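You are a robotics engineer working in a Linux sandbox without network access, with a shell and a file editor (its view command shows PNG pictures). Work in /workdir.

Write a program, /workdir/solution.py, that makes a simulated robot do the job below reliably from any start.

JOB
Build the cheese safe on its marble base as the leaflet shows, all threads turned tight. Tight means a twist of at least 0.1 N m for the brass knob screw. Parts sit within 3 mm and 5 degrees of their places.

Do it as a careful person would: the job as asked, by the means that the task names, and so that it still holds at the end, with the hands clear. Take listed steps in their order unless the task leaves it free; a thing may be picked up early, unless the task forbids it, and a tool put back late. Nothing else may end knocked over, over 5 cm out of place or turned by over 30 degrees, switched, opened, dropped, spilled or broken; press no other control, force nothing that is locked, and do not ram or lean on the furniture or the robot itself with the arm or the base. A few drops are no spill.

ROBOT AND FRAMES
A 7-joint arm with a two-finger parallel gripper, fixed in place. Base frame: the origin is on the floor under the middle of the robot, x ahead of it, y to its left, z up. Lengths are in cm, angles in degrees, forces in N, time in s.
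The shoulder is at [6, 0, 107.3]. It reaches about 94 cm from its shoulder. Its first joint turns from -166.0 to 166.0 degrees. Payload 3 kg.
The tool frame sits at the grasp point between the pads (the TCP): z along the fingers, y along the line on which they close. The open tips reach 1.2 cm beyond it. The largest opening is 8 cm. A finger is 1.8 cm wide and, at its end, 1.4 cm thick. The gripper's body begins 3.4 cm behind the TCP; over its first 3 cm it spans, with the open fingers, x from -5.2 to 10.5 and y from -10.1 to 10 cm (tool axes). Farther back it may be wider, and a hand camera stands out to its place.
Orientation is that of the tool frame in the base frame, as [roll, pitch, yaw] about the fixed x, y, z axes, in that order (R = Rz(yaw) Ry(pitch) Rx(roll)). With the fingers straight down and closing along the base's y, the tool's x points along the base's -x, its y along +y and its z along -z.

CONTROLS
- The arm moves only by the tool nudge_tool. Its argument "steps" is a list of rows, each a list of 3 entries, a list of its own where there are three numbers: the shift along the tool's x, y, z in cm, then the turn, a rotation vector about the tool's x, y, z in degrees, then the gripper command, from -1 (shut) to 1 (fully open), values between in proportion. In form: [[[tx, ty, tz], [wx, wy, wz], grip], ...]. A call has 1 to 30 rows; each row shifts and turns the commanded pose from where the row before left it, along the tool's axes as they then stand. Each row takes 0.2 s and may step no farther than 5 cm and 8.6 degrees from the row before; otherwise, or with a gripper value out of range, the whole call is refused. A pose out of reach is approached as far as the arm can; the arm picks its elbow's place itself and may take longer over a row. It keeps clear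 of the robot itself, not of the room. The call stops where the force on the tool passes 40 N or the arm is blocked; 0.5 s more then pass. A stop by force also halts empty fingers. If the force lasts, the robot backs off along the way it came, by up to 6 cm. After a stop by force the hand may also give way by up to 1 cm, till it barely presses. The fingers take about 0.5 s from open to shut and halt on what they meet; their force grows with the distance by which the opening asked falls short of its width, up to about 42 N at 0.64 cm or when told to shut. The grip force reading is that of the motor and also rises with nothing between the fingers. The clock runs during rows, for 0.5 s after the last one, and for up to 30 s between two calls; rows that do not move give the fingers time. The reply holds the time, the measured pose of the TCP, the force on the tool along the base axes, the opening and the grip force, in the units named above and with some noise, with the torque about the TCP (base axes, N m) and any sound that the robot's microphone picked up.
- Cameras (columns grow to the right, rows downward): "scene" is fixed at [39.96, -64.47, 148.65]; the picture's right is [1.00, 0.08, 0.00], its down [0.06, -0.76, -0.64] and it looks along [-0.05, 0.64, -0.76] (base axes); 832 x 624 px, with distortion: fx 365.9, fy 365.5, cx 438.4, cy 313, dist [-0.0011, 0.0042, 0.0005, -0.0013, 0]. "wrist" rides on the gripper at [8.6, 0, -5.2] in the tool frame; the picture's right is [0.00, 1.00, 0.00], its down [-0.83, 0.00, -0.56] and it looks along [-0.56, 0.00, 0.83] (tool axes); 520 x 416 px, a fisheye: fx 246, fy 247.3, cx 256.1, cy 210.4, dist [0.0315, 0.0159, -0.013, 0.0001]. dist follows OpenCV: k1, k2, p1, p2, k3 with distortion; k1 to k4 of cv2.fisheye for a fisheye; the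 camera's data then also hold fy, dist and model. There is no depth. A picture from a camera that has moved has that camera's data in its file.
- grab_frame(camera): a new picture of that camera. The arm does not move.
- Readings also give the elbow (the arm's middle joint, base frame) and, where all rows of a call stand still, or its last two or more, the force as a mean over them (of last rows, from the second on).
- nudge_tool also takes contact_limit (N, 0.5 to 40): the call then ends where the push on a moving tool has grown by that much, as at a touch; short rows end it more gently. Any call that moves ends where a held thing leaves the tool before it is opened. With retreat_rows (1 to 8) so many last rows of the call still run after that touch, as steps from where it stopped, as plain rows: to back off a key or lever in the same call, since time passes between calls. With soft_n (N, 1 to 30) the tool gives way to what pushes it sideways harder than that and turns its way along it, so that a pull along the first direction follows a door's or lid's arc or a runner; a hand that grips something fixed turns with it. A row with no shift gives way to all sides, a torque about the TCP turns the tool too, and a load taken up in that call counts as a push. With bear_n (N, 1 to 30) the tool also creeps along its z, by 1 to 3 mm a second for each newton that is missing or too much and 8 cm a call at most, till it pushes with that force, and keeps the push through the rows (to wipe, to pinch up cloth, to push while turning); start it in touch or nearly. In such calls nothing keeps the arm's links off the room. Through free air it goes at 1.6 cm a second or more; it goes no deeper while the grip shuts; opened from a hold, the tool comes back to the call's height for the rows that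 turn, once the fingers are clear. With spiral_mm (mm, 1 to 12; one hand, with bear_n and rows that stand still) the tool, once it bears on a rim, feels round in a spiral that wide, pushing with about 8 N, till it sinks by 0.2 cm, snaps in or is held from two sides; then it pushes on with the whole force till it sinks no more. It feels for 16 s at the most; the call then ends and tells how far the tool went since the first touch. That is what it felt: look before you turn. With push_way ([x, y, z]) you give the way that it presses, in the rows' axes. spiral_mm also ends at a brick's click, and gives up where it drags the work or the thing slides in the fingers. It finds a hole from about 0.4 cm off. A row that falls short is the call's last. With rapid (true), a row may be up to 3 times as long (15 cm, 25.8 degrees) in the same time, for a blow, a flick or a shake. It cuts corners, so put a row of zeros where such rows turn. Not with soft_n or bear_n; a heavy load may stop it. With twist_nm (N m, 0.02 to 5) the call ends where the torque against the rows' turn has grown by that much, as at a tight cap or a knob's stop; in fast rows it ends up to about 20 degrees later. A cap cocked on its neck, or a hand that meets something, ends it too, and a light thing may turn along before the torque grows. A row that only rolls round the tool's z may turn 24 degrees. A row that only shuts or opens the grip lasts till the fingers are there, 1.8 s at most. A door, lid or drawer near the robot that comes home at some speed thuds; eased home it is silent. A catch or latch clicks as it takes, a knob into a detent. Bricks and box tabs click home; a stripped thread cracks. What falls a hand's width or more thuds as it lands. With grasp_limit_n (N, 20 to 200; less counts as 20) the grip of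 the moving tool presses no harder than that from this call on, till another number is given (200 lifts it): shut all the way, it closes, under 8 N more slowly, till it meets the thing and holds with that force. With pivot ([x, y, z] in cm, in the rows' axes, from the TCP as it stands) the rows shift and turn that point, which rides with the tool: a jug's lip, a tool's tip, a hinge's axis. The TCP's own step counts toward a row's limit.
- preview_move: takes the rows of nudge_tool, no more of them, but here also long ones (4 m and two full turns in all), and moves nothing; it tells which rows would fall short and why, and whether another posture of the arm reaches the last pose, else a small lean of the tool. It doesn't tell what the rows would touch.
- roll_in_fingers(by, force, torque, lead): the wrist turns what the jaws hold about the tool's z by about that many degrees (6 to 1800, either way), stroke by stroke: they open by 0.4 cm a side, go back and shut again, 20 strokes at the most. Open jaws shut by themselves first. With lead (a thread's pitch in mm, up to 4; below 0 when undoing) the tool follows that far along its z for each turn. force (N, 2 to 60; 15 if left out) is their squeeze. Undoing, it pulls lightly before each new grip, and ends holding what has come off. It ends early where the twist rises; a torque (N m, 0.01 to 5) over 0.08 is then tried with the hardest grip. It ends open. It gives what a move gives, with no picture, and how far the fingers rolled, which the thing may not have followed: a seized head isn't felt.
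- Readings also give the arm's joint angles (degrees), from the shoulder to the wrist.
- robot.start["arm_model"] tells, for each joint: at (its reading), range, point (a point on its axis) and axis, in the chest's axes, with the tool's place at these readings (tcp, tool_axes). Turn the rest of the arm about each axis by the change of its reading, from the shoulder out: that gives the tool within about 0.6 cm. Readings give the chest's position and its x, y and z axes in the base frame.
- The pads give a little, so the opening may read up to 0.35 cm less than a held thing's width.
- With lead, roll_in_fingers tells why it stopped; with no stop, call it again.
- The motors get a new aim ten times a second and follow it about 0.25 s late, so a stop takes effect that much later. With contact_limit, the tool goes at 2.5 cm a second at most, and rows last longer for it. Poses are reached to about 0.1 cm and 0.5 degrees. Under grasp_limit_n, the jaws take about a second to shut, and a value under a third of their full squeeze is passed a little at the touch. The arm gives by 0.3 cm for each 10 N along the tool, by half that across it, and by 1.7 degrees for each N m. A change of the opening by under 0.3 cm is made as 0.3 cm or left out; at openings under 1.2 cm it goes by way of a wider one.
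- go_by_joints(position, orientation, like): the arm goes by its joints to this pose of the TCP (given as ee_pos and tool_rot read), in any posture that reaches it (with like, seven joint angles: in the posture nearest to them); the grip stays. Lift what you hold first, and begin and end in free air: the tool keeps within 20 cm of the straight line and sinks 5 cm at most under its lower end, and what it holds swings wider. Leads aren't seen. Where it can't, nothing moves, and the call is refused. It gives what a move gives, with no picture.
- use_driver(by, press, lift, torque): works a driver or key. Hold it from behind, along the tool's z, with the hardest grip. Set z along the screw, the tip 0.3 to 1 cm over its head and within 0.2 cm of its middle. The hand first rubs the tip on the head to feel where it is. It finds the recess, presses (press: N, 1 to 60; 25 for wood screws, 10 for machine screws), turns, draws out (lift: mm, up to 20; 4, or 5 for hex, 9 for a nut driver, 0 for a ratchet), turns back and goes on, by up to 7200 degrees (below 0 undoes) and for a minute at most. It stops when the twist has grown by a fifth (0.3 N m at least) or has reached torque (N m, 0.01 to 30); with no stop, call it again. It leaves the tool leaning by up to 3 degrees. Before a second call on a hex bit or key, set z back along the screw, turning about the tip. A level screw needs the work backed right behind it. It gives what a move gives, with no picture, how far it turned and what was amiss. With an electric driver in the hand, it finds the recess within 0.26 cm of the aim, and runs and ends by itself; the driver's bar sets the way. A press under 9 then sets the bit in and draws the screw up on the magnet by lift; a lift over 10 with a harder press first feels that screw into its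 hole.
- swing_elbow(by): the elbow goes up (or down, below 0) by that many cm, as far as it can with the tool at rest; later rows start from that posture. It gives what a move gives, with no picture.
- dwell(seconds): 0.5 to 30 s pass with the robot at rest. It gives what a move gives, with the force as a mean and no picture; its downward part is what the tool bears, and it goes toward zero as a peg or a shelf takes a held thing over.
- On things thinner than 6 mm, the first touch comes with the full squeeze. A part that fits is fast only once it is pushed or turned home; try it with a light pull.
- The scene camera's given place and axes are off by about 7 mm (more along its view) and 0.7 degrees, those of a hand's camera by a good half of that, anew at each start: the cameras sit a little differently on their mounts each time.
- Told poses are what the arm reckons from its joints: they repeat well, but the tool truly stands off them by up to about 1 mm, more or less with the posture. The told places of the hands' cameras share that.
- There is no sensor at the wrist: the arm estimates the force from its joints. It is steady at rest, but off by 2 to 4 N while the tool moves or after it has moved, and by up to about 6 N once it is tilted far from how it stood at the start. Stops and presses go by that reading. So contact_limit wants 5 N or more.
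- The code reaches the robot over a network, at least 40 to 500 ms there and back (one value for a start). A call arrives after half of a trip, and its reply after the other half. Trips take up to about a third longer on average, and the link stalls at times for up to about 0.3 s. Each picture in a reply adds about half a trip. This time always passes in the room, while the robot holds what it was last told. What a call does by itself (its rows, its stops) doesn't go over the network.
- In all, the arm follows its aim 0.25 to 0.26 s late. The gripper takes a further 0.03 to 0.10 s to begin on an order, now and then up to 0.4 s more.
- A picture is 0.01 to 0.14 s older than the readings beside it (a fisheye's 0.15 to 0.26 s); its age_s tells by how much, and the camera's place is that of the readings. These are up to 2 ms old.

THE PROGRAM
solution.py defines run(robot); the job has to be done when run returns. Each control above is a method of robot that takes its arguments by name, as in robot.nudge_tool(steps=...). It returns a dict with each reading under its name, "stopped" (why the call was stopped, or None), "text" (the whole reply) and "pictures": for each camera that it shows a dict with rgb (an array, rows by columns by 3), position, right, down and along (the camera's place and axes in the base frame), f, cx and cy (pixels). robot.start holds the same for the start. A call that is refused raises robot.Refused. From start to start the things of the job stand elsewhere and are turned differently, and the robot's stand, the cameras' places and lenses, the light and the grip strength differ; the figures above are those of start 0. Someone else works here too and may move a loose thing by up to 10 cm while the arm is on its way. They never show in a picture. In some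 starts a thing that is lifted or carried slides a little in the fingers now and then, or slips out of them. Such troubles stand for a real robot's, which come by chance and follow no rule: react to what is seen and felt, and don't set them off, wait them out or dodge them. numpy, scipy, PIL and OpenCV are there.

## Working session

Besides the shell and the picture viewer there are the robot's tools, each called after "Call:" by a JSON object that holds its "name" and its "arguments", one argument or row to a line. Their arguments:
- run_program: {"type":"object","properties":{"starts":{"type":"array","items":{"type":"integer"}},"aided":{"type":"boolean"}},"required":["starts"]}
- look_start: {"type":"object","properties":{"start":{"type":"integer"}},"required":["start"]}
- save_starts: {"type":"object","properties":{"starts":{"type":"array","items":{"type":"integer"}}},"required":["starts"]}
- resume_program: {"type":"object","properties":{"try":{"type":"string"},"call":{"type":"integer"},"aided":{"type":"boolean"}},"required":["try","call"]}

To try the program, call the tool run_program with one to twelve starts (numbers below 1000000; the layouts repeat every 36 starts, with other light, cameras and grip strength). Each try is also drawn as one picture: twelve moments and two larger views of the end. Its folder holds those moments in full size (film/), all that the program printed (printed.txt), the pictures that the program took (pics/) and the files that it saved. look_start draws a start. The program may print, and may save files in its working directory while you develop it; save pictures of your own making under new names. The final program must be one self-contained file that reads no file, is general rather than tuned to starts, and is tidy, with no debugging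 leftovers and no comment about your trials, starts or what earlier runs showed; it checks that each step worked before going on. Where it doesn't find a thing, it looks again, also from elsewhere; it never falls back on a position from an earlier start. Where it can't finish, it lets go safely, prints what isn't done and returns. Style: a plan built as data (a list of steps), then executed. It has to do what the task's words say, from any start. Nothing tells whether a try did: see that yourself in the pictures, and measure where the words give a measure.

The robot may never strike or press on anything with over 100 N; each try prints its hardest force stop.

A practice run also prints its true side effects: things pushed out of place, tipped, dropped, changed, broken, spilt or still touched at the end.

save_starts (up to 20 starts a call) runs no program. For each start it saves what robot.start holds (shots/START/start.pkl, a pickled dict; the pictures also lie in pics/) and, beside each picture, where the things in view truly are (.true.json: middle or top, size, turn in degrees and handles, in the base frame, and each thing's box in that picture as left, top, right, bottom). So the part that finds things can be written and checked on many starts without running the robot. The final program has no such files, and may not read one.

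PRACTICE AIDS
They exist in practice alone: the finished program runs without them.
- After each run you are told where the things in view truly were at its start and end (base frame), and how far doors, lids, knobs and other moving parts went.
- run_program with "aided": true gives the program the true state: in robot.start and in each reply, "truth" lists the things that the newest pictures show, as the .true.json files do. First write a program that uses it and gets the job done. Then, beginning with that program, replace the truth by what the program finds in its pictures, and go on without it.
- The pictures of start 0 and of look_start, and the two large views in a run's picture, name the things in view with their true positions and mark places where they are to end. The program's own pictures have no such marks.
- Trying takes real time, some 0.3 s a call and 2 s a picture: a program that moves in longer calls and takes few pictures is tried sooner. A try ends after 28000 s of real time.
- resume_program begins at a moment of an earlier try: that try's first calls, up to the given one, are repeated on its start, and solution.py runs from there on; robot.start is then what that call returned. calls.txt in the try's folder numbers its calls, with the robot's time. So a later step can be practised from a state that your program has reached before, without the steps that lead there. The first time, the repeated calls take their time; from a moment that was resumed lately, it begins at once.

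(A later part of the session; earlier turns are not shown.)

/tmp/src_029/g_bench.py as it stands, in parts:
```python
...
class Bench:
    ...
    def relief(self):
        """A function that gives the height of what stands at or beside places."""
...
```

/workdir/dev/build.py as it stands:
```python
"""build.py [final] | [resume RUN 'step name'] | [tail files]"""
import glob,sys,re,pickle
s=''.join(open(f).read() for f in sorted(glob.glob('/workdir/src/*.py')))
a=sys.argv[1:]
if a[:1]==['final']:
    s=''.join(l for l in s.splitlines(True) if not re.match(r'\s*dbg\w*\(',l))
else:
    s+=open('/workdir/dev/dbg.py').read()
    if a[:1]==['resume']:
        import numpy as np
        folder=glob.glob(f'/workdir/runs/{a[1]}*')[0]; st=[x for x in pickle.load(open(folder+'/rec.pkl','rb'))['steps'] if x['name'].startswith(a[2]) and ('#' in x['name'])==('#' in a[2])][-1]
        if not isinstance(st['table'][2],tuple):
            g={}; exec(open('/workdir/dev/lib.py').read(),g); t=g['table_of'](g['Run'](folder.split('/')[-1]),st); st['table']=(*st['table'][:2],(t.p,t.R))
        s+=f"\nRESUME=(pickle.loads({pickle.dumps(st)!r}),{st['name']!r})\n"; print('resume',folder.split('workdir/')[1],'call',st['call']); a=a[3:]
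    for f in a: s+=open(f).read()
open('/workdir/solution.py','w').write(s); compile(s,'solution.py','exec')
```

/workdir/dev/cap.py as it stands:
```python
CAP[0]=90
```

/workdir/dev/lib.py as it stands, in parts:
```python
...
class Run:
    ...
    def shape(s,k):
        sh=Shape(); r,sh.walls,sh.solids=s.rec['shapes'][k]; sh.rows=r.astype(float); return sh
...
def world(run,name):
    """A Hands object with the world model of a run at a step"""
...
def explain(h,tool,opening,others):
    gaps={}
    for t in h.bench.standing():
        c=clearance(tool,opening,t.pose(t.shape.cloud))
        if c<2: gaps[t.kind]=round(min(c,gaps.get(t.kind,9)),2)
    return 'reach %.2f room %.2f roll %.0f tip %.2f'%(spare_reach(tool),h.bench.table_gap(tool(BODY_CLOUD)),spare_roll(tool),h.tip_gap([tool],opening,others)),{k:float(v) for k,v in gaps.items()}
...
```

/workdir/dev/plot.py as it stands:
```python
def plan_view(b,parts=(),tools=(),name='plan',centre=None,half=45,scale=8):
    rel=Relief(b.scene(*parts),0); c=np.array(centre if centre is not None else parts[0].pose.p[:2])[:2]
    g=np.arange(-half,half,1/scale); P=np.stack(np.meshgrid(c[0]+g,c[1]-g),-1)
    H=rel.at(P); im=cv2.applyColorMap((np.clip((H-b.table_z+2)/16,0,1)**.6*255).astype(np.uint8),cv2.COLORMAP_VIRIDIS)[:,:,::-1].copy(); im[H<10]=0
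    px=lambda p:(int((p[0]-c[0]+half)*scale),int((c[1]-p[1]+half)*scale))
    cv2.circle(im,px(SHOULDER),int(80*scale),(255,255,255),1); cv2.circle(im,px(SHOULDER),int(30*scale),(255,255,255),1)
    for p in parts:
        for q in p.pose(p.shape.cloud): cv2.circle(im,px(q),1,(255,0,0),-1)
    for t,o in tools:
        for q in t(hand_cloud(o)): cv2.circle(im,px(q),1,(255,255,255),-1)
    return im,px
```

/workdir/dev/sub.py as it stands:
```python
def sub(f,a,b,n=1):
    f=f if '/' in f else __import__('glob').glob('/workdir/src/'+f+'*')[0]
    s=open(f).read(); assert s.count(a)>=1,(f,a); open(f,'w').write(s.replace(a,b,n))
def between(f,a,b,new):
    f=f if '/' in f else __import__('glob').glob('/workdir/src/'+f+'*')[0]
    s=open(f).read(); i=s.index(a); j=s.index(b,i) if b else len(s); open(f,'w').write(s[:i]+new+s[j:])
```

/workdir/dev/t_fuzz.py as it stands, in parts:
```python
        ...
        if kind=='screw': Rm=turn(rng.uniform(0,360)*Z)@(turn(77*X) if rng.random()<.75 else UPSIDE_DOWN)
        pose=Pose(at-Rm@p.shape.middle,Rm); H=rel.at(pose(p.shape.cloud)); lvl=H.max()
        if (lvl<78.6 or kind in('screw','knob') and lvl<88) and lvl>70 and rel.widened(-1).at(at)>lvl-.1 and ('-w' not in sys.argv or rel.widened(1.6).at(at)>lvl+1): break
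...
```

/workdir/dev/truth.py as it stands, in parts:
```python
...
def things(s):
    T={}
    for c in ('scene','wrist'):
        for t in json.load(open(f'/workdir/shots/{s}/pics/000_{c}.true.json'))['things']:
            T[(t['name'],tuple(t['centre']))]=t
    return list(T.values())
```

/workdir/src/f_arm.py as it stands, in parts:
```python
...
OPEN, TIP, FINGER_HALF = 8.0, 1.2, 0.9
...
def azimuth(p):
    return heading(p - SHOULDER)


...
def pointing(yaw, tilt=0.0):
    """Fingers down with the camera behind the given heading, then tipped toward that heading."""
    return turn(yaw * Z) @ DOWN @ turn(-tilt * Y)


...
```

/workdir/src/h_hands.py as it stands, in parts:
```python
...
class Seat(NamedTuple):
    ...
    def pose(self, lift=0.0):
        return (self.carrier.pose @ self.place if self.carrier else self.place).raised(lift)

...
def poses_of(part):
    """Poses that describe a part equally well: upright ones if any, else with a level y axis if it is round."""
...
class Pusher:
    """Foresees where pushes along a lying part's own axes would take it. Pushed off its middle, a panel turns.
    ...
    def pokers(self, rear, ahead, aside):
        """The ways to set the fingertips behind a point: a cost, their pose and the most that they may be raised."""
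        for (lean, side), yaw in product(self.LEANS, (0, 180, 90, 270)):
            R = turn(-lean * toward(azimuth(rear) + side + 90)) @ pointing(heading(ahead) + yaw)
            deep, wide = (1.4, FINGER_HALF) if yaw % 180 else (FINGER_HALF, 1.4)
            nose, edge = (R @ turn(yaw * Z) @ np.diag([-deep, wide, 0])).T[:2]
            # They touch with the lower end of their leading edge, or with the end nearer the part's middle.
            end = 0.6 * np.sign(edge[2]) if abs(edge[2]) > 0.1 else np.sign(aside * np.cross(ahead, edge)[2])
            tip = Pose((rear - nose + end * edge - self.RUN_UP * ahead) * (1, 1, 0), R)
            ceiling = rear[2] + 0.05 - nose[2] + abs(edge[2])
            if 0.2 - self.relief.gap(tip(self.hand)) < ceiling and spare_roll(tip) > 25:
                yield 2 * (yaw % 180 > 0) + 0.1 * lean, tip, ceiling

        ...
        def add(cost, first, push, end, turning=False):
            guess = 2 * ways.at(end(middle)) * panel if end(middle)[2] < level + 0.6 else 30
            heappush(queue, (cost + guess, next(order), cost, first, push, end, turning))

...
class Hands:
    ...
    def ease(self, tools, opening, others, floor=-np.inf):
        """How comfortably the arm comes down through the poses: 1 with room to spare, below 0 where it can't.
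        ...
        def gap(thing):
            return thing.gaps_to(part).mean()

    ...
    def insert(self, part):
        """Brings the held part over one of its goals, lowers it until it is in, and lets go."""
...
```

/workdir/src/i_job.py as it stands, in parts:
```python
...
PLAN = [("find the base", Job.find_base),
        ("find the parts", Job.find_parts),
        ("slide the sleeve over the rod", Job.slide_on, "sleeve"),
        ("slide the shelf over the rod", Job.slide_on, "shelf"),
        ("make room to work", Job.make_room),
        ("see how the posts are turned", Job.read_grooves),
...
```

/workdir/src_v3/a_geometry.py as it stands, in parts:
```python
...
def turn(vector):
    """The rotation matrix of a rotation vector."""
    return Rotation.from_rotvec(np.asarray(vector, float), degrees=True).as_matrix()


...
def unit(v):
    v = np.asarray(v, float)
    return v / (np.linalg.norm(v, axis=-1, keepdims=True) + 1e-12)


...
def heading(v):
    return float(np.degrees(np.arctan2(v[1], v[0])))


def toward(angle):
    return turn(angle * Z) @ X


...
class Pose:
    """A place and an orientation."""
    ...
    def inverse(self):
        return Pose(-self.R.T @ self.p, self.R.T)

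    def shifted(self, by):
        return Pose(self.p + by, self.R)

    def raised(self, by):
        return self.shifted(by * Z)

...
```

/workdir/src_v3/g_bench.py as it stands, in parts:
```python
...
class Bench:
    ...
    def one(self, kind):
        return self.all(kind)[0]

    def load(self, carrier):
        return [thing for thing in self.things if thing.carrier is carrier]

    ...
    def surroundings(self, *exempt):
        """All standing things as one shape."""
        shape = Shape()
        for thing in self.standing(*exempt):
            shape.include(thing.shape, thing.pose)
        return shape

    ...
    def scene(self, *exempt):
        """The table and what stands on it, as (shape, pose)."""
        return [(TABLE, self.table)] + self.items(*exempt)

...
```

```bash
cd /workdir; echo "CAP[0]=120" > dev/cap.py; cat > dev/stop_after.py <<'EOF'
PLAN[:]=[e for e in PLAN if e[0] in ('slide the sleeve over the rod','take the hand away')]
EOF
python3 dev/build.py resume 074_start84 'slide the sleeve over the rod#3' dev/stop_after.py; sed -n '/^def run/,$p' dev/dbg.py | cut -c1-200
```

```text
resume runs/074_start84 call 54
def run(robot):
    robot=_Robot(robot)
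    try:
        if RESUME:
            folder,name=RESUME; st=[s for s in pickle.load(open(f'/workdir/runs/{folder}/rec.pkl','rb'))['steps'] if s['name']==name][-1] if isinstance(folder,str) else folder
            _N[0]=st['call']; robot.start=dict(robot.start); robot.start['pictures']=robot.grab_frame(camera='wrist')['pictures']
            init=Job.__init__
            def restore(job,r):
                init(job,r); b=job.bench; job.arm.mount=Pose(*st['mount']); job.arm.told_mount=Pose(*st['told']); job.arm.opening=st['opening']; job.arm.skew=st.get('skew',np.zeros(2)); job.arm.aim=sk
                b.things=[Thing(k,Pose(*p)) for k,p,_ in st['things']]
                for t,(_,_,c) in zip(b.things,st['things']): t.carrier=None if c is None else job.arm if c<0 else b.things[c]
                for t,(l,f,c,h) in zip(b.things,st.get('extra',[])):
                    t.lost,t.fallen=l,f; t.home=h and Seat(b.things[h[0]],Pose(*h[1]),h[2],h[3])
                    if c: t.colours=np.zeros(np.prod(BINS),np.float32); t.colours[c[0]]=c[1]
                if job.hands.held: job.hands.goals=job.hands.rests(job.hands.held); job.hands.first_hold=job.hands.held.place
                job.base=b.one('base'); job.views=None; job.arm.picture()
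            Job.__init__=restore; del PLAN[:[p[0] for p in PLAN].index(name.split('#')[0])]
        _run(robot)
    finally:
        dbg('END cpu %.0f'%time.process_time()); pickle.dump(_REC,open('rec.pkl','wb'))
```

View /workdir/view/fuzz_sleeve1.png

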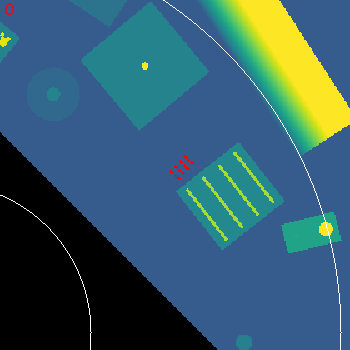

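Call:
{"name": "resume_program", "arguments": {
  "try": "runs/074_start84",
  "call": 54,
  "aided": true
}}

```text
start 84: the program ran to its end; ended at 361 s after 68 calls; force stops 0; side effects: none; picture: runs/075_start84/film.png
truly, at the start (base frame, cm): marble base middle [44.5, 50.3, 82.1], turned -51.0 degrees; beech spacer sleeve middle [36.2, 37.9, 76.1], turned -70.0 degrees; round cheese shelf middle [20.7, 59.1, 75.1], turned 18.0 degrees; grooved post middle [6.6, 70.6, 80.8], turned -44.0 degrees; grooved post middle [10.9, 66.4, 80.8], turned -44.0 degrees; grooved post middle [15.1, 70.7, 80.8], turned -44.0 degrees; grooved post middle [10.8, 74.9, 80.8], turned -44.0 degrees; gauze panel middle [57.0, 34.2, 79.7], turned -46.0 degrees; gauze panel middle [59.9, 36.9, 79.7], turned -46.0 degrees; gauze panel middle [62.7, 39.7, 79.7], turned -46.0 degrees; gauze panel middle [65.6, 42.5, 79.7], turned -46.0 degrees; green safe roof middle [33.2, 77.7, 75.4], turned 58.0 degrees; white china knob middle [48.8, 26.4, 75.0], turned 114.0 degrees; post holder middle [10.9, 70.6, 75.1], turned -44.0 degrees
truly, at the end (base frame, cm): marble base middle [33.4, 47.6, 82.1], turned -50.0 degrees; beech spacer sleeve middle [33.4, 47.5, 78.3], turned -146.0 degrees; round cheese shelf middle [20.7, 59.1, 75.1], turned 18.0 degrees; grooved post middle [6.6, 70.6, 80.8], turned -44.0 degrees; grooved post middle [10.9, 66.4, 80.8], turned -44.0 degrees; grooved post middle [15.1, 70.7, 80.8], turned -44.0 degrees; grooved post middle [10.8, 74.9, 80.8], turned -44.0 degrees; gauze panel middle [57.0, 34.2, 79.7], turned -46.0 degrees; gauze panel middle [59.9, 36.9, 79.7], turned -46.0 degrees; gauze panel middle [62.7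, 39.7, 79.7], turned -46.0 degrees; gauze panel middle [65.6, 42.5, 79.7], turned -46.0 degrees; green safe roof middle [33.2, 77.7, 75.4], turned 58.0 degrees; white china knob middle [48.8, 26.4, 75.0], turned 114.0 degrees; brass knob screw middle [60.3, 18.3, 78.0], turned -63.0 degrees; panel holder middle [61.3, 38.3, 75.3], turned -46.0 degrees; post holder middle [10.9, 70.6, 75.1], turned -44.0 degrees
The cheese safe is built.
```

```bash
cd /workdir; cat > /tmp/q.py <<'EOF'
exec(open('/workdir/dev/lib.py').read()); exec(open('/workdir/dev/plot.py').read())
import time
run,step,P,i=pickle.load(open('/tmp/case_sleeve_1_0.pkl','rb'))
R,b,h=world(run,step)
for t,pl in zip(b.things,P): t.place=Pose(*pl)
p=b.things[i]; p.carrier=None; p.fallen=True
others=b.surroundings(p); pose=poses_of(p)[0]; mid=pose(p.shape.middle)
print(mid, b.one('rack').pose.inverse()(mid), b.one('rack').pose.inverse().R@pose.R[:,2])
for sign in (1,-1):
    ahead=sign*pose.R[:,2]; rear=mid-2.1*ahead; out=[]
    for lean,side,yaw in product((0,15,25,35,45,55,62),range(0,360,30),range(0,360,45)):
        Rm=turn(lean*toward(heading(ahead)+side+90))@pointing(heading(ahead)+yaw)
        tool=Pose(rear-2*ahead+0.0*Z,Rm)@Pose(-TIP*Z)
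        e=h.ease([tool,tool.shifted(5*ahead)],0,others,0.1)
        if e>0.1: out.append((lean,side,yaw,round(e,2)))
    print(sign,heading(ahead),azimuth(mid),out)
EOF
python3 /tmp/q.py
```

```text
[54.235 32.929 75.184] [10.36   4.074  1.141] [ 0.153 -0.988  0.   ]
1 46.95273715915163 34.320089029360055 [(25, 60, 270, np.float64(0.45)), (25, 90, 270, np.float64(0.13)), (25, 120, 270, np.float64(0.37)), (35, 90, 90, np.float64(0.13)), (35, 120, 135, np.float64(0.24)), (45, 90, 90, 1.0), (45, 150, 135, np.float64(0.57))]
-1 -133.04726284084836 34.320089029360055 [(25, 210, 90, np.float64(0.16)), (25, 240, 90, np.float64(0.26)), (25, 300, 90, np.float64(0.4)), (35, 270, 270, np.float64(0.16)), (45, 270, 270, np.float64(0.38))]
```

```bash
cd /workdir; cat > /tmp/q.py <<'EOF'
exec(open('/workdir/dev/lib.py').read()); exec(open('/workdir/dev/plot.py').read())
import time,collections
run,step,P,i=pickle.load(open('/tmp/case_sleeve_1_0.pkl','rb'))
R,b,h=world(run,step)
for t,pl in zip(b.things,P): t.place=Pose(*pl)
p=b.things[i]; p.carrier=None; p.fallen=True
others=b.surroundings(p); C=collections.Counter(); n=0
for kind,spots in (('rack',[((8.75,y,1.2),Y) for y in (4,1,-2,-5)]+[((x,-9.25,1.2),X) for x in (0,4)]),('stand',[((6.75,0,1.2),Y),((0,-6.75,1.2),X),((-6.75,2,1.2),Y)])):
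  T=b.one(kind).pose
  for at,ax in spots:
    mid=T(at); good=set()
    for sign in (1,-1):
        ahead=sign*T.R@ax; rear=mid-2.1*ahead
        for lean,side,yaw in product((0,25,35,45,55,62),range(0,360,30),range(0,360,45)):
            Rm=turn(lean*toward(heading(ahead)+side+90))@pointing(heading(ahead)+yaw)
            away=unit((mid-T.p)*(1,1,0)-ax@T.R.T*((mid-T.p)@(T.R@ax)))
            tool=Pose(rear-2*ahead+0.35*away,Rm)@Pose(-TIP*Z)
            e=h.ease([tool,tool.shifted(5*ahead)],0,others,0.15)
            if e>0.15: good.add((lean,side,yaw) if side<=180 else (lean,360-side,(360-yaw)%360))
    print(kind,at,len(good),sorted(good)[:12]); C.update(good)
print(C.most_common(12))
EOF
python3 /tmp/q.py
```

```text
rack (8.75, 4, 1.2) 4 [(25, 90, 270), (45, 90, 90), (45, 120, 135), (45, 150, 135)]
rack (8.75, 1, 1.2) 1 [(25, 90, 270)]
rack (8.75, -2, 1.2) 1 [(25, 90, 270)]
rack (8.75, -5, 1.2) 1 [(25, 90, 270)]
rack (0, -9.25, 1.2) 0 []
rack (4, -9.25, 1.2) 0 []
stand (6.75, 0, 1.2) 2 [(25, 60, 270), (25, 90, 270)]
stand (0, -6.75, 1.2) 1 [(25, 60, 270)]
stand (-6.75, 2, 1.2) 34 [(25, 60, 270), (25, 90, 270), (25, 120, 270), (35, 60, 270), (35, 90, 135), (35, 90, 270), (35, 90, 315), (35, 120, 270), (35, 120, 315), (45, 60, 270), (45, 90, 45), (45, 90, 135)]
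[((25, 90, 270), 6), ((25, 60, 270), 3), ((45, 120, 135), 2), ((45, 150, 135), 1), ((45, 90, 90), 1), ((45, 120, 270), 1), ((35, 120, 270), 1), ((45, 60, 270), 1), ((62, 90, 90), 1), ((35, 60, 270), 1), ((62, 90, 270), 1), ((45, 120, 315), 1)]
```

```bash
cd /workdir; cp -r src src_v4; cat > /tmp/p.py <<'EOF'
import sys
sys.path.insert(0,'dev')
from sub import *
sub('h', """        for (lean, side), yaw in product(self.LEANS, (0, 180, 90, 270)):
            R = turn(-lean * toward(azimuth(rear) + side + 90)) @ pointing(heading(ahead) + yaw)
""", """        for_reach = [(lean, azimuth(rear) + side, yaw) for lean, side in self.LEANS for yaw in (0, 180, 90, 270)]
        along_walls = [(lean, heading(ahead) + yaw, yaw) for lean in (15, 25) for yaw in (90, 270)]
        for lean, bearing, yaw in for_reach + along_walls:
            R = turn(-lean * toward(bearing + 90)) @ pointing(heading(ahead) + yaw)
""")
sub('h', """            tip = Pose((rear - nose + end * edge - self.RUN_UP * ahead) * (1, 1, 0), R)
""", """            end *= -0.5 if self.halves.min() > 1 else 1     # a thick part is met by the whole edge
            tip = Pose((rear - nose + end * edge - self.RUN_UP * ahead) * (1, 1, 0), R)
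""")
s=open('dev/t_fuzz.py').read()
s=s.replace("        pose=Pose(at-Rm@p.shape.middle,Rm); H=","""        if '-t' in sys.argv:
            T=b.one(rng.choice(['rack','rack','stand','base','roof','block'])); hf=T.shape.cloud[:,:2].max(0); ax=rng.integers(2); sg=rng.choice([-1,1]); loc=np.zeros(3); loc[ax]=sg*(hf[ax]+np.ptp(p.shape.cloud[:,1 if kind=='panel' else 0])/2+.08+(kind=='panel')*5); loc[1-ax]=rng.uniform(-1,1)*hf[1-ax]
            at=T.pose(loc); Rm=turn((T.pose.yaw+90*ax+180*rng.integers(2))*Z)@turn(90*X)
            if (at-T.pose.p)@(z-T.pose.p)<0 or rel.at(Pose(at-Rm@p.shape.middle,Rm)(p.shape.cloud)*1).mean()>74.6: continue
            pose=Pose(at-Rm@p.shape.middle,Rm); lvl=b.table_z; break
        pose=Pose(at-Rm@p.shape.middle,Rm); H=""")
open('dev/t_fuzz.py','w').write(s)
EOF
python3 /tmp/p.py; python3 dev/build.py; python3 dev/lint.py
(SRC=src_v4 timeout 570 python3 dev/t_fuzz.py sleeve 20 3 -t -v > /tmp/fa.txt 2>&1 &) ; timeout 570 python3 dev/t_fuzz.py sleeve 20 3 -t -v > /tmp/fb.txt 2>&1; sleep 3; cut -c1-200 /tmp/fa.txt /tmp/fb.txt | sed 's/slide the sleeve//'
```

```text
unused globals ['run']
unread attrs set()
undefined set()
2946 lines
ok   0 #0 058_start34  [29.  41.5 75.1] lean 90 r 47 ['push18', 't20>base'] 11s
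FAIL 0 #1 061_start37  [57.6 43.1 75.2] lean 90 r 67 ['base5', 'TROUBLE'] 16s
FAIL 1 #2 066_start61  [56.2 20.6 75.2] lean 90 r 54 ['base7', 'block4', 'TROUBLE'] 27s
ok   2 #3 057_start26  [26.8 67.3 75.2] lean 90 r 70 ['t25>bed', 't20>base'] 5s
FAIL 2 #4 057_start26  [29.5 67.7 75.2] lean 90 r 72 ['TROUBLE'] 16s
ok   3 #5 066_start63  [42.1 61.4 75.2] lean 90 r 71 ['t20>base'] 1s
ok   3 #6 061_start39  [78.1 32.8 75.1] lean 90 r 79 ['block9', 't10>bed', 't20>base'] 14s
ok   3 #7 065_start58  [53.3 31.5 75.2] lean 90 r 57 ['base12', 't20>base'] 9s
ok   3 #8 052_start14  [51.9 52.  75.1] lean 90 r 69 ['push8', 't0>bed', 't20>base'] 13s
FAIL 3 #9 057_start24  [63.2 39.5 75.2] lean 90 r 70 ['base11', 'base4', 'TROUBLE'] 25s
ok   4 #10 065_start53  [46.4 67.  75.1] lean 90 r 78 ['push5', 't20>base'] 20s
ok   4 #11 066_start59  [32.2 51.  75.1] lean 90 r 57 ['push11', 't20>base'] 9s
ok   4 #12 052_start15  [34.8 43.9 75.2] lean 90 r 52 ['push5', 't20>base'] 9s
ok   4 #13 052_start16  [41.7 35.7 75.2] lean 90 r 50 ['push10', 't20>base'] 14s
ok   4 #14 052_start14  [38.5 73.3 75.1] lean 90 r 80 ['push5', 't30>bed', 't20>base'] 26s
FAIL 4 #15 058_start25  [17.1 50.2 75.1] lean 90 r 51 ['TROUBLE'] 8s
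ok   5 #16 057_start31  [74.1 15.8 75.2] lean 90 r 70 ['t20>base'] 1s
FAIL 5 #17 065_start57  [27.2 56.2 75.2] lean 90 r 60 ['base3', 'TROUBLE'] 16s
ok   0 #0 058_start34  [29.  41.5 75.1] lean 90 r 47 ['push18', 't20>base'] 10s
ok   0 #1 061_start37  [57.6 43.1 75.2] lean 90 r 67 ['base5', 'push10', 't25>base'] 18s
ok   0 #2 066_start61  [56.2 20.6 75.2] lean 90 r 54 ['base7', 'push10', 't20>base'] 25s
ok   0 #3 057_start26  [26.8 67.3 75.2] lean 90 r 70 ['t25>bed', 't20>base'] 4s
FAIL 0 #4 057_start26  [29.5 67.7 75.2] lean 90 r 72 ['TROUBLE'] 16s
ok   1 #5 066_start63  [42.1 61.4 75.2] lean 90 r 71 ['t20>base'] 1s
ok   1 #6 061_start39  [78.1 32.8 75.1] lean 90 r 79 ['block9', 't10>bed', 't20>base'] 13s
ok   1 #7 065_start58  [53.3 31.5 75.2] lean 90 r 57 ['base12', 't20>base'] 8s
ok   1 #8 052_start14  [51.9 52.  75.1] lean 90 r 69 ['push8', 't0>bed', 't20>base'] 14s
FAIL 1 #9 057_start24  [63.2 39.5 75.2] lean 90 r 70 ['base11', 'base4', 'TROUBLE'] 25s
ok   2 #10 065_start53  [46.4 67.  75.1] lean 90 r 78 ['push5', 't20>base'] 16s
ok   2 #11 066_start59  [32.2 51.  75.1] lean 90 r 57 ['push11', 't20>base'] 9s
ok   2 #12 052_start15  [34.8 43.9 75.2] lean 90 r 52 ['push5', 't20>base'] 11s
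ok   2 #13 052_start16  [41.7 35.7 75.2] lean 90 r 50 ['push10', 't20>base'] 13s
ok   2 #14 052_start14  [38.5 73.3 75.1] lean 90 r 80 ['push5', 't30>bed', 't20>base'] 20s
ok   2 #15 058_start25  [17.1 50.2 75.1] lean 90 r 51 ['push9', 't20>base'] 10s
ok   2 #16 057_start31  [74.1 15.8 75.2] lean 90 r 70 ['t20>base'] 1s
FAIL 2 #17 065_start57  [27.2 56.2 75.2] lean 90 r 60 ['base3', 'TROUBLE'] 17s
ok   3 #18 057_start26  [42.4 39.8 75.2] lean 90 r 54 ['push9', 't20>base'] 11s
ok   3 #19 065_start56  [45.9 38.1 75.2] lean 90 r 55 ['t20>base'] 1s
sleeve ok 17 of 20 pushes [ 9 11]
```

View /workdir/view/fuzz_sleeve3.png

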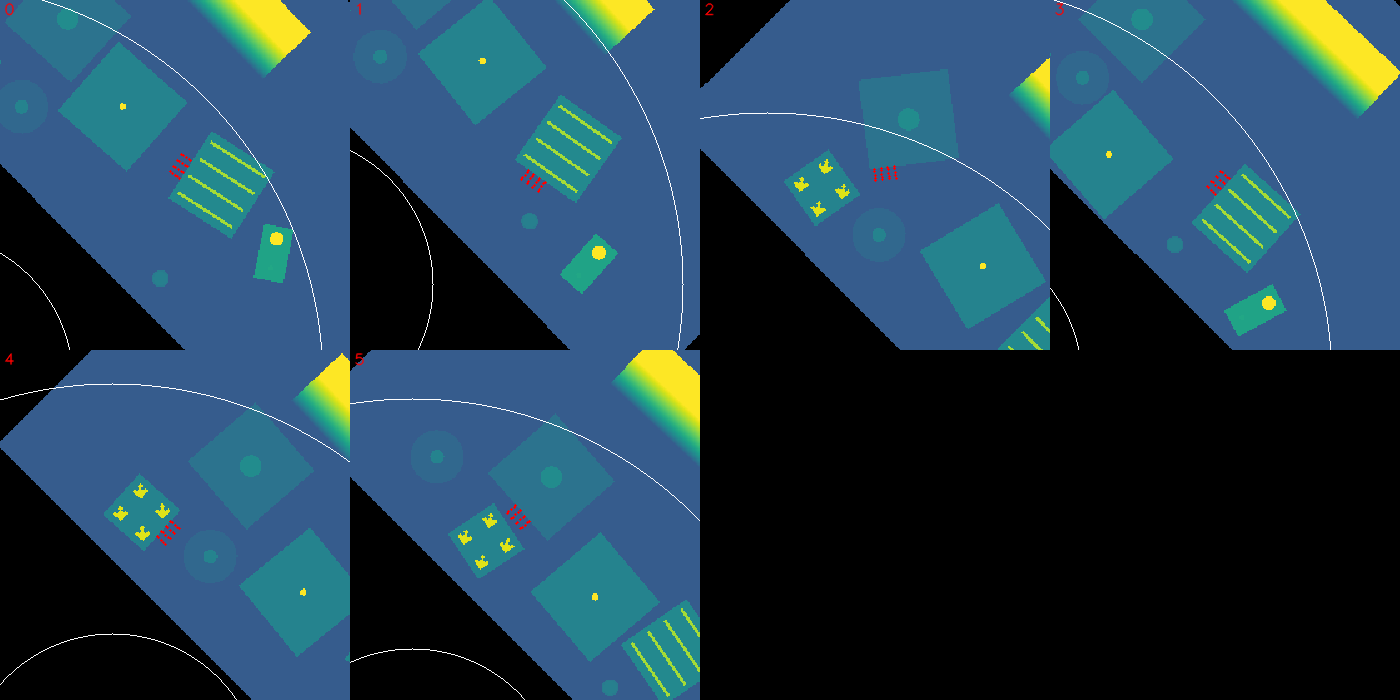

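```bash
cd /workdir; cat > /tmp/p.py <<'EOF'
import sys
sys.path.insert(0,'dev')
from sub import *
sub('h', """            end *= -0.5 if self.halves.min() > 1 else 1     # a thick part is met by the whole edge
""", """            if self.part.kind in ("sleeve", "post", "driver"):      # thick enough to meet the whole edge
                end *= -0.5
""")
EOF
python3 /tmp/p.py; python3 dev/build.py; python3 dev/lint.py
(SRC=src_v4 timeout 570 python3 dev/t_fuzz.py post 16 4 -t -v > /tmp/fa.txt 2>&1 &) ; timeout 570 python3 dev/t_fuzz.py post 16 4 -t -v > /tmp/fb.txt 2>&1; sleep 10; cut -c1-200 /tmp/fa.txt /tmp/fb.txt | sed 's/slide the sleeve//'
```

```text
unused globals ['run']
unread attrs set()
undefined set()
2947 lines
ok   0 #0 058_start28 set post 4 [45.2 61.6 75.1] lean 90 r 73 ['t5>bed', 't20>rest', 't0>base'] 4s
ok   0 #1 066_start64 set post 2 [10.2 57.3 75.1] lean 90 r 57 ['push9', 't20>rest', 't0>base'] 18s
FAIL 0 #2 052_start22 set post 4 [59.9 35.2 75.1] lean 90 r 64 ['base11', 'TROUBLE'] 21s
ok   1 #3 066_start62 set post 3 [64.4 44.4 75.1] lean 90 r 73 ['t0>bed', 't20>rest', 't0>base'] 8s
ok   1 #4 052_start15 set post 1 [38.5 66.7 75.2] lean 90 r 74 ['push10', 't20>rest', 't0>base'] 15s
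ok   1 #5 052_start14 set post 1 [12.6 65.6 75.1] lean 90 r 66 ['t20>rest', 't0>base'] 1s
FAIL 1 #6 065_start57 set post 3 [53.7 36.5 75.1] lean 90 r 60 ['base7', 'TROUBLE'] 28s
FAIL 2 #7 066_start64 set post 3 [56.3 27.6 75.1] lean 90 r 57 ['base7', 'TROUBLE'] 27s
ok   3 #8 066_start50 set post 1 [12.  65.2 75.1] lean 90 r 65 ['t20>rest', 't0>base'] 1s
ok   3 #9 058_start25 set post 1 [64.9 12.9 75.1] lean 90 r 60 ['block9', 't0>bed', 't20>rest', 't0>base'] 18s
ok   3 #10 057_start24 set post 4 [50.4 56.7 75.2] lean 90 r 72 ['base12', 't20>rest', 't0>base'] 15s
ok   3 #11 052_start18 set post 4 [66.6 15.8 75.1] lean 90 r 63 ['block9', 't20>rest', 't0>base'] 15s
ok   3 #12 065_start53 set post 2 [53.8 52.4 75.1] lean 90 r 71 ['base3', 't35>rest', 't0>base'] 30s
ok   3 #13 052_start15 set post 1 [55.5 33.5 75.2] lean 90 r 60 ['base12', 't20>rest', 't0>base'] 14s
FAIL 3 #14 066_start64 set post 4 [72.9 26.9 75.1] lean 90 r 72 ['block9', 'block6', 'TROUBLE'] 49s
ok   4 #15 061_start36 set post 3 [62.2  5.  75.1] lean 90 r 56 ['base3', 't35>rest', 't0>base'] 19s
post ok 12 of 16 pushes [14  2]
ok   0 #0 058_start28 set post 4 [45.2 61.6 75.1] lean 90 r 73 ['t5>bed', 't20>rest', 't0>base'] 5s
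ok   0 #1 066_start64 set post 2 [10.2 57.3 75.1] lean 90 r 57 ['push9', 't20>rest', 't0>base'] 14s
FAIL 0 #2 052_start22 set post 4 [59.9 35.2 75.1] lean 90 r 64 ['base11', 'TROUBLE'] 27s
ok   1 #3 066_start62 set post 3 [64.4 44.4 75.1] lean 90 r 73 ['t0>bed', 't20>rest', 't0>base'] 9s
ok   1 #4 052_start15 set post 1 [38.5 66.7 75.2] lean 90 r 74 ['push10', 't20>rest', 't0>base'] 15s
ok   1 #5 052_start14 set post 1 [12.6 65.6 75.1] lean 90 r 66 ['t20>rest', 't0>base'] 1s
FAIL 1 #6 065_start57 set post 3 [53.7 36.5 75.1] lean 90 r 60 ['base7', 'TROUBLE'] 30s
ok   2 #7 066_start64 set post 3 [56.3 27.6 75.1] lean 90 r 57 ['push12', 't5>bed', 't20>rest', 't0>base'] 30s
ok   2 #8 066_start50 set post 1 [12.  65.2 75.1] lean 90 r 65 ['t20>rest', 't0>base'] 1s
ok   2 #9 058_start25 set post 1 [64.9 12.9 75.1] lean 90 r 60 ['block9', 't0>bed', 't20>rest', 't0>base'] 17s
ok   2 #10 057_start24 set post 4 [50.4 56.7 75.2] lean 90 r 72 ['base12', 't20>rest', 't0>base'] 14s
ok   2 #11 052_start18 set post 4 [66.6 15.8 75.1] lean 90 r 63 ['block9', 't20>rest', 't0>base'] 14s
ok   2 #12 065_start53 set post 2 [53.8 52.4 75.1] lean 90 r 71 ['base3', 't35>rest', 't0>base'] 33s
ok   2 #13 052_start15 set post 1 [55.5 33.5 75.2] lean 90 r 60 ['base12', 't20>rest', 't0>base'] 19s
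ok   2 #14 066_start64 set post 4 [72.9 26.9 75.1] lean 90 r 72 ['block9', 'push7', 't20>rest', 't0>base'] 62s
ok   2 #15 061_start36 set post 3 [62.2  5.  75.1] lean 90 r 56 ['base3', 't35>rest', 't0>base'] 15s
post ok 14 of 16 pushes [12  4]
```

```bash
cd /workdir; sed -i 's/for lean in (15, 25) for yaw in (90, 270)\]/for lean in (15, 24, 30) for yaw in (90, 270)]/' src/h_hands.py
(timeout 570 python3 dev/t_fuzz.py post 16 4 -t -v -o 2,6,7 > /tmp/fa.txt 2>&1 &) ; timeout 570 python3 dev/t_fuzz.py sleeve 20 3 -t -v -o 1,2,4,9,17 > /tmp/fb.txt 2>&1; sleep 10; cut -c1-200 /tmp/fa.txt /tmp/fb.txt | sed 's/slide the sleeve//'
```

```text
FAIL 0 #2 052_start22 set post 4 [59.9 35.2 75.1] lean 90 r 64 ['base11', 'TROUBLE'] 27s
FAIL 1 #6 065_start57 set post 3 [53.7 36.5 75.1] lean 90 r 60 ['base7', 'TROUBLE'] 27s
ok   2 #7 066_start64 set post 3 [56.3 27.6 75.1] lean 90 r 57 ['push12', 't5>bed', 't20>rest', 't0>base'] 29s
post ok 14 of 16 pushes [2 1]
FAIL 0 #1 061_start37  [57.6 43.1 75.2] lean 90 r 67 ['base5', 'TROUBLE'] 16s
ok   1 #2 066_start61  [56.2 20.6 75.2] lean 90 r 54 ['base7', 'push10', 't20>base'] 21s
FAIL 1 #4 057_start26  [29.5 67.7 75.2] lean 90 r 72 ['TROUBLE'] 16s
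FAIL 2 #9 057_start24  [63.2 39.5 75.2] lean 90 r 70 ['base11', 'base4', 'TROUBLE'] 21s
FAIL 3 #17 065_start57  [27.2 56.2 75.2] lean 90 r 60 ['base3', 'TROUBLE'] 14s
sleeve ok 16 of 20 pushes [4 1]
```

```bash
cd /workdir; cat > /tmp/q.py <<'EOF'
exec(open('/workdir/dev/lib.py').read()); exec(open('/workdir/dev/plot.py').read())
for case in ('sleeve_3_0','sleeve_3_2','post_4_0','post_4_1'):
    run,step,P,i=pickle.load(open(f'/tmp/case_{case}.pkl','rb'))
    R,b,h=world(run,step)
    for t,pl in zip(b.things,P): t.place=Pose(*pl)
    p=b.things[i]; p.carrier=None; p.fallen=True
    others=b.surroundings(p); pose=poses_of(p)[0]; mid=pose(p.shape.middle)
    print(case,b.one('rack').pose.inverse()(mid))
    pu=Pusher(p,b.scene(p),lambda way:h.ease(way,0,others,0.15)>0.15)
    for sign in (1,-1):
        ahead=sign*pose.R[:,2]; rear=mid-pu.halves[2]*ahead
        for lean in (20,22,24,26,28,30,33):
          for yaw in (90,270):
            Rm=turn(-lean*toward(heading(ahead)+yaw+90))@pointing(heading(ahead)+yaw)
            nose,edge=(Rm@turn(yaw*Z)@np.diag([-1.4,.9,0])).T[:2]
            tip=Pose((rear-nose-.3*np.sign(edge[2])*edge-.8*ahead)*(1,1,0),Rm); need=0.2-pu.relief.gap(tip(pu.hand)); ceil=rear[2]+.05+abs(edge[2])
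            st=tip.raised(max(min(need,ceil),rear[2]-1))@Pose(-TIP*Z); e=h.ease([st],0,others)
            if e>-0.6: print('  ',sign,lean,yaw,'need %.2f ceil %.2f ease %.2f'%(need-74,ceil-74,e),explain(h,st,0,others))
EOF
python3 /tmp/q.py | cut -c1-170
```

```text
sleeve_3_0 [8.78  1.363 1.141]
   1 20 270 need 3.77 ceil 1.54 ease -0.14 ('reach 18.20 room 3.55 roll 44 tip 0.69', {'base': 1.36, 'panel': -0.21})
   1 22 270 need 3.67 ceil 1.56 ease -0.00 ('reach 18.28 room 3.16 roll 43 tip 0.70', {'base': 0.97, 'panel': -0.0})
   1 24 270 need 3.57 ceil 1.59 ease 0.13 ('reach 18.35 room 2.77 roll 41 tip 0.70', {'base': 0.58, 'panel': 0.2})
   1 26 270 need 1.65 ceil 1.62 ease 0.13 ('reach 18.41 room 2.38 roll 40 tip 0.71', {'base': 0.2, 'panel': 0.39})
   1 28 270 need 2.07 ceil 1.65 ease -0.03 ('reach 18.45 room 1.98 roll 39 tip 0.72', {'base': -0.04, 'panel': 0.58})
   1 30 270 need 2.49 ceil 1.68 ease -0.16 ('reach 18.47 room 1.59 roll 38 tip 0.73', {'base': -0.24, 'panel': 0.83})
   1 33 270 need 3.12 ceil 1.72 ease -0.33 ('reach 18.49 room 0.99 roll 36 tip 0.75', {'base': -0.49, 'panel': 1.22})
   -1 20 90 need 3.77 ceil 1.54 ease -0.14 ('reach 10.04 room 3.55 roll 42 tip 0.69', {'base': 1.39, 'panel': -0.21})
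   -1 22 90 need 3.67 ceil 1.56 ease -0.00 ('reach 10.12 room 3.16 roll 41 tip 0.70', {'base': 1.0, 'panel': -0.0})
   -1 24 90 need 1.23 ceil 1.59 ease 0.21 ('reach 10.10 room 2.40 roll 39 tip 0.70', {'base': 0.32, 'panel': 0.35})
   -1 26 90 need 1.65 ceil 1.62 ease 0.19 ('reach 10.23 room 2.38 roll 38 tip 0.71', {'base': 0.28, 'panel': 0.39})
   -1 28 90 need 2.07 ceil 1.65 ease 0.05 ('reach 10.26 room 1.98 roll 37 tip 0.72', {'base': 0.08, 'panel': 0.58})
   -1 30 90 need 2.49 ceil 1.68 ease -0.09 ('reach 10.29 room 1.59 roll 36 tip 0.73', {'base': -0.13, 'panel': 0.83})
   -1 33 90 need 3.12 ceil 1.72 ease -0.33 ('reach 10.30 room 0.99 roll 34 tip 0.75', {'base': -0.49, 'panel': 1.22})
sleeve_3_2 [ 8.78  -1.582  1.141]
   1 20 90 need 0.56 ceil 1.55 ease -0.22 ('reach 7.09 room 2.55 roll 38 tip 0.20', {'base': 0.78, 'panel': -0.34})
   1 22 90 need 0.59 ceil 1.58 ease -0.09 ('reach 7.12 room 2.17 roll 37 tip 0.20', {'base': 0.15, 'panel': -0.13})
   1 24 90 need 0.62 ceil 1.61 ease -0.31 ('reach 7.14 room 1.78 roll 36 tip 0.20', {'base': -0.47, 'panel': 0.08})
   -1 20 270 need 3.78 ceil 1.55 ease -0.14 ('reach 15.54 room 3.55 roll 40 tip 0.69', {'base': 0.92, 'panel': -0.21})
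   -1 22 270 need 3.68 ceil 1.58 ease -0.00 ('reach 15.58 room 3.16 roll 38 tip 0.70', {'base': 0.69, 'panel': -0.0})
   -1 24 270 need 1.24 ceil 1.61 ease 0.23 ('reach 15.53 room 2.40 roll 37 tip 0.70', {'base': 0.41, 'panel': 0.35})
   -1 26 270 need 1.66 ceil 1.64 ease 0.24 ('reach 15.63 room 2.38 roll 36 tip 0.71', {'base': 0.37, 'panel': 0.39})
   -1 28 270 need 2.08 ceil 1.66 ease 0.07 ('reach 15.63 room 1.98 roll 35 tip 0.72', {'base': 0.11, 'panel': 0.58})
   -1 30 270 need 2.50 ceil 1.69 ease -0.14 ('reach 15.62 room 1.59 roll 33 tip 0.73', {'base': -0.21, 'panel': 0.83})
   -1 33 270 need 3.14 ceil 1.73 ease -0.42 ('reach 15.58 room 0.99 roll 32 tip 0.75', {'base': -0.63, 'panel': 1.22})
post_4_0 [ 8.68  -0.132  1.1  ]
   1 20 90 need 2.24 ceil 1.48 ease -0.19 ('reach 9.14 room 3.50 roll 42 tip 0.59', {'panel': -0.29, 'leaflet': -0.2})
   1 22 90 need 2.38 ceil 1.51 ease -0.16 ('reach 9.21 room 3.12 roll 40 tip 0.60', {'panel': -0.08, 'leaflet': -0.24})
   1 24 90 need 2.84 ceil 1.54 ease -0.17 ('reach 9.27 room 2.73 roll 39 tip 0.60', {'panel': 0.12, 'leaflet': -0.25})
   1 26 90 need 2.64 ceil 1.57 ease -0.17 ('reach 9.32 room 2.33 roll 38 tip 0.61', {'panel': 0.32, 'leaflet': -0.25})
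   1 28 90 need 2.79 ceil 1.59 ease -0.17 ('reach 9.35 room 1.94 roll 37 tip 0.62', {'panel': 0.5, 'leaflet': -0.25})
   1 30 90 need 2.94 ceil 1.62 ease -0.17 ('reach 9.38 room 1.55 roll 35 tip 0.63', {'panel': 0.73, 'leaflet': -0.25})
   1 33 90 need 3.15 ceil 1.66 ease -0.17 ('reach 9.39 room 0.95 roll 34 tip 0.65', {'panel': 1.12, 'leaflet': -0.25})
   -1 20 270 need 3.75 ceil 1.48 ease -0.19 ('reach 24.80 room 3.50 roll 46 tip 0.59', {'panel': -0.29, 'post': 0.9})
   -1 22 270 need 0.56 ceil 1.51 ease -0.29 ('reach 24.64 room 2.17 roll 45 tip 0.20', {'panel': -0.17, 'post': -0.43})
   -1 24 270 need 3.56 ceil 1.54 ease -0.01 ('reach 24.96 room 2.73 roll 44 tip 0.60', {'panel': 0.12, 'post': -0.01})
post_4_1 [ 8.68  -0.202  1.1  ]
   1 20 90 need 0.53 ceil 1.48 ease -0.25 ('reach 10.58 room 2.55 roll 23 tip 0.20', {'panel': -0.37})
   1 22 90 need 0.56 ceil 1.51 ease -0.11 ('reach 10.43 room 2.17 roll 22 tip 0.20', {'panel': -0.17})
   1 24 90 need 0.59 ceil 1.54 ease 0.02 ('reach 10.28 room 1.78 roll 21 tip 0.20', {'panel': 0.03})
   1 26 90 need 0.61 ceil 1.56 ease 0.18 ('reach 10.11 room 1.38 roll 19 tip 0.20', {'panel': 0.27})
   1 28 90 need 0.64 ceil 1.59 ease 0.36 ('reach 9.94 room 0.99 roll 18 tip 0.20', {'panel': 0.54})
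   1 30 90 need 0.67 ceil 1.62 ease 0.54 ('reach 9.75 room 0.60 roll 17 tip 0.20', {'panel': 0.81})
   1 33 90 need 0.91 ceil 1.66 ease 0.20 ('reach 9.49 room 0.20 roll 15 tip 0.40', {'panel': 1.31, 'post': 1.57})
   -1 20 270 need 3.75 ceil 1.48 ease -0.19 ('reach 26.59 room 3.50 roll 22 tip 0.59', {'base': 1.3, 'panel': -0.29, 'shelf': 0.37})
   -1 22 270 need 0.79 ceil 1.51 ease 0.03 ('reach 26.24 room 2.40 roll 21 tip 0.43', {'base': 0.27, 'panel': 0.05, 'shelf': 0.37})
   -1 24 270 need 3.56 ceil 1.54 ease 0.08 ('reach 26.21 room 2.73 roll 20 tip 0.60', {'base': 0.6, 'panel': 0.12, 'shelf': 0.37})
   -1 26 270 need 1.63 ceil 1.56 ease 0.17 ('reach 26.01 room 2.33 roll 18 tip 0.61', {'base': 0.26, 'panel': 0.32, 'shelf': 0.37})
   -1 28 270 need 2.05 ceil 1.59 ease -0.05 ('reach 25.79 room 1.94 roll 17 tip 0.62', {'base': -0.08, 'panel': 0.5, 'shelf': 0.37})
   -1 30 270 need 2.47 ceil 1.62 ease -0.27 ('reach 25.55 room 1.55 roll 16 tip 0.63', {'base': -0.4, 'panel': 0.73, 'shelf': 0.37})
   -1 33 270 need 3.11 ceil 1.66 ease -0.54 ('reach 25.18 room 0.95 roll 14 tip 0.65', {'base': -0.81, 'panel': 1.12, 'shelf': 0.37})
```

```bash
cd /workdir; sed -i 's/for lean in (15, 24, 30) for yaw in (90, 270)\]/for lean in (15, 25, 29) for yaw in (90, 270)]/; s/and spare_roll(tip) > 25:/and spare_roll(tip) > 15:/' src/h_hands.py
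(timeout 400 python3 dev/t_fuzz.py panel 14 5 -v > /tmp/fa.txt 2>&1 &) ; SRC=src_v4 timeout 400 python3 dev/t_fuzz.py panel 14 5 -v > /tmp/fb.txt 2>&1; sleep 25; cut -c1-200 /tmp/fa.txt /tmp/fb.txt | sed 's/slide in//'
```

```text
FAIL 0 #0 057_start30  panel 4 [52.4 59.8 74.3] lean 90 r 76 ['base9', 'TROUBLE'] 29s
FAIL 1 #1 057_start27  panel 2 [52.9 49.1 74.3] lean 90 r 68 ['base4', 'TROUBLE'] 97s
ok   2 #2 061_start36  panel 2 [ 61.9 -21.5  76.9] lean 90 r 60 ['t90>base'] 0s
ok   2 #3 066_start60  panel 3 [67.7 28.9 77. ] lean 90 r 68 ['t90>base'] 0s
ok   2 #4 066_start50  panel 1 [32.3 35.  74.3] lean 90 r 44 ['push5', 't90>base'] 1s
ok   2 #5 065_start57  panel 1 [24.  54.2 76.5] lean 90 r 57 ['push8', 'push12', 'push6', 't90>base'] 21s
ok   2 #6 057_start27  panel 3 [58.6 35.6 76.9] lean 90 r 63 ['base9', 't90>base'] 1s
ok   2 #7 052_start14  panel 1 [26.4 68.9 75.5] lean 90 r 72 ['base8', 'push4', 'push9', 'push4', 'push21', 't90>base'] 5s
FAIL 2 #8 058_start28  panel 1 [31.8 62.6 75.5] lean 90 r 68 ['base1', 'TROUBLE'] 1s
ok   3 #9 061_start37  panel 1 [43.9 29.  74.3] lean 90 r 48 ['push5', 't90>base'] 0s
ok   3 #10 065_start52  panel 1 [26.3 55.4 74.4] lean 90 r 59 ['push16', 't90>base'] 0s
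ok   3 #11 057_start24  panel 2 [40.6 38.4 74.4] lean 90 r 52 ['push4', 't90>base'] 0s
FAIL 0 #0 057_start30  panel 4 [52.4 59.8 74.3] lean 90 r 76 ['base9', 'TROUBLE'] 24s
FAIL 1 #1 057_start27  panel 2 [52.9 49.1 74.3] lean 90 r 68 ['base4', 'TROUBLE'] 53s
ok   2 #2 061_start36  panel 2 [ 61.9 -21.5  76.9] lean 90 r 60 ['t90>base'] 0s
ok   2 #3 066_start60  panel 3 [67.7 28.9 77. ] lean 90 r 68 ['t90>base'] 0s
ok   2 #4 066_start50  panel 1 [32.3 35.  74.3] lean 90 r 44 ['push5', 't90>base'] 1s
ok   2 #5 065_start57  panel 1 [24.  54.2 76.5] lean 90 r 57 ['push8', 'push12', 'push6', 't90>base'] 27s
ok   2 #6 057_start27  panel 3 [58.6 35.6 76.9] lean 90 r 63 ['base9', 't90>base'] 1s
ok   2 #7 052_start14  panel 1 [26.4 68.9 75.5] lean 90 r 72 ['base8', 'push4', 'push9', 'push4', 'push21', 't90>base'] 6s
FAIL 2 #8 058_start28  panel 1 [31.8 62.6 75.5] lean 90 r 68 ['base1', 'TROUBLE'] 1s
ok   3 #9 061_start37  panel 1 [43.9 29.  74.3] lean 90 r 48 ['push5', 't90>base'] 0s
ok   3 #10 065_start52  panel 1 [26.3 55.4 74.4] lean 90 r 59 ['push16', 't90>base'] 0s
ok   3 #11 057_start24  panel 2 [40.6 38.4 74.4] lean 90 r 52 ['push4', 't90>base'] 0s
ok   3 #12 065_start50  panel 1 [26.7 67.4 75.5] lean 90 r 71 ['push7', 'push5', 'push5', 'push5', 'push15', 't90>base'] 15s
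ok   3 #13 066_start54  panel 1 [34.7 51.9 74.3] lean 90 r 59 ['push15', 't90>base'] 1s
panel ok 11 of 14 pushes [6 5 0 1 1 1]
```

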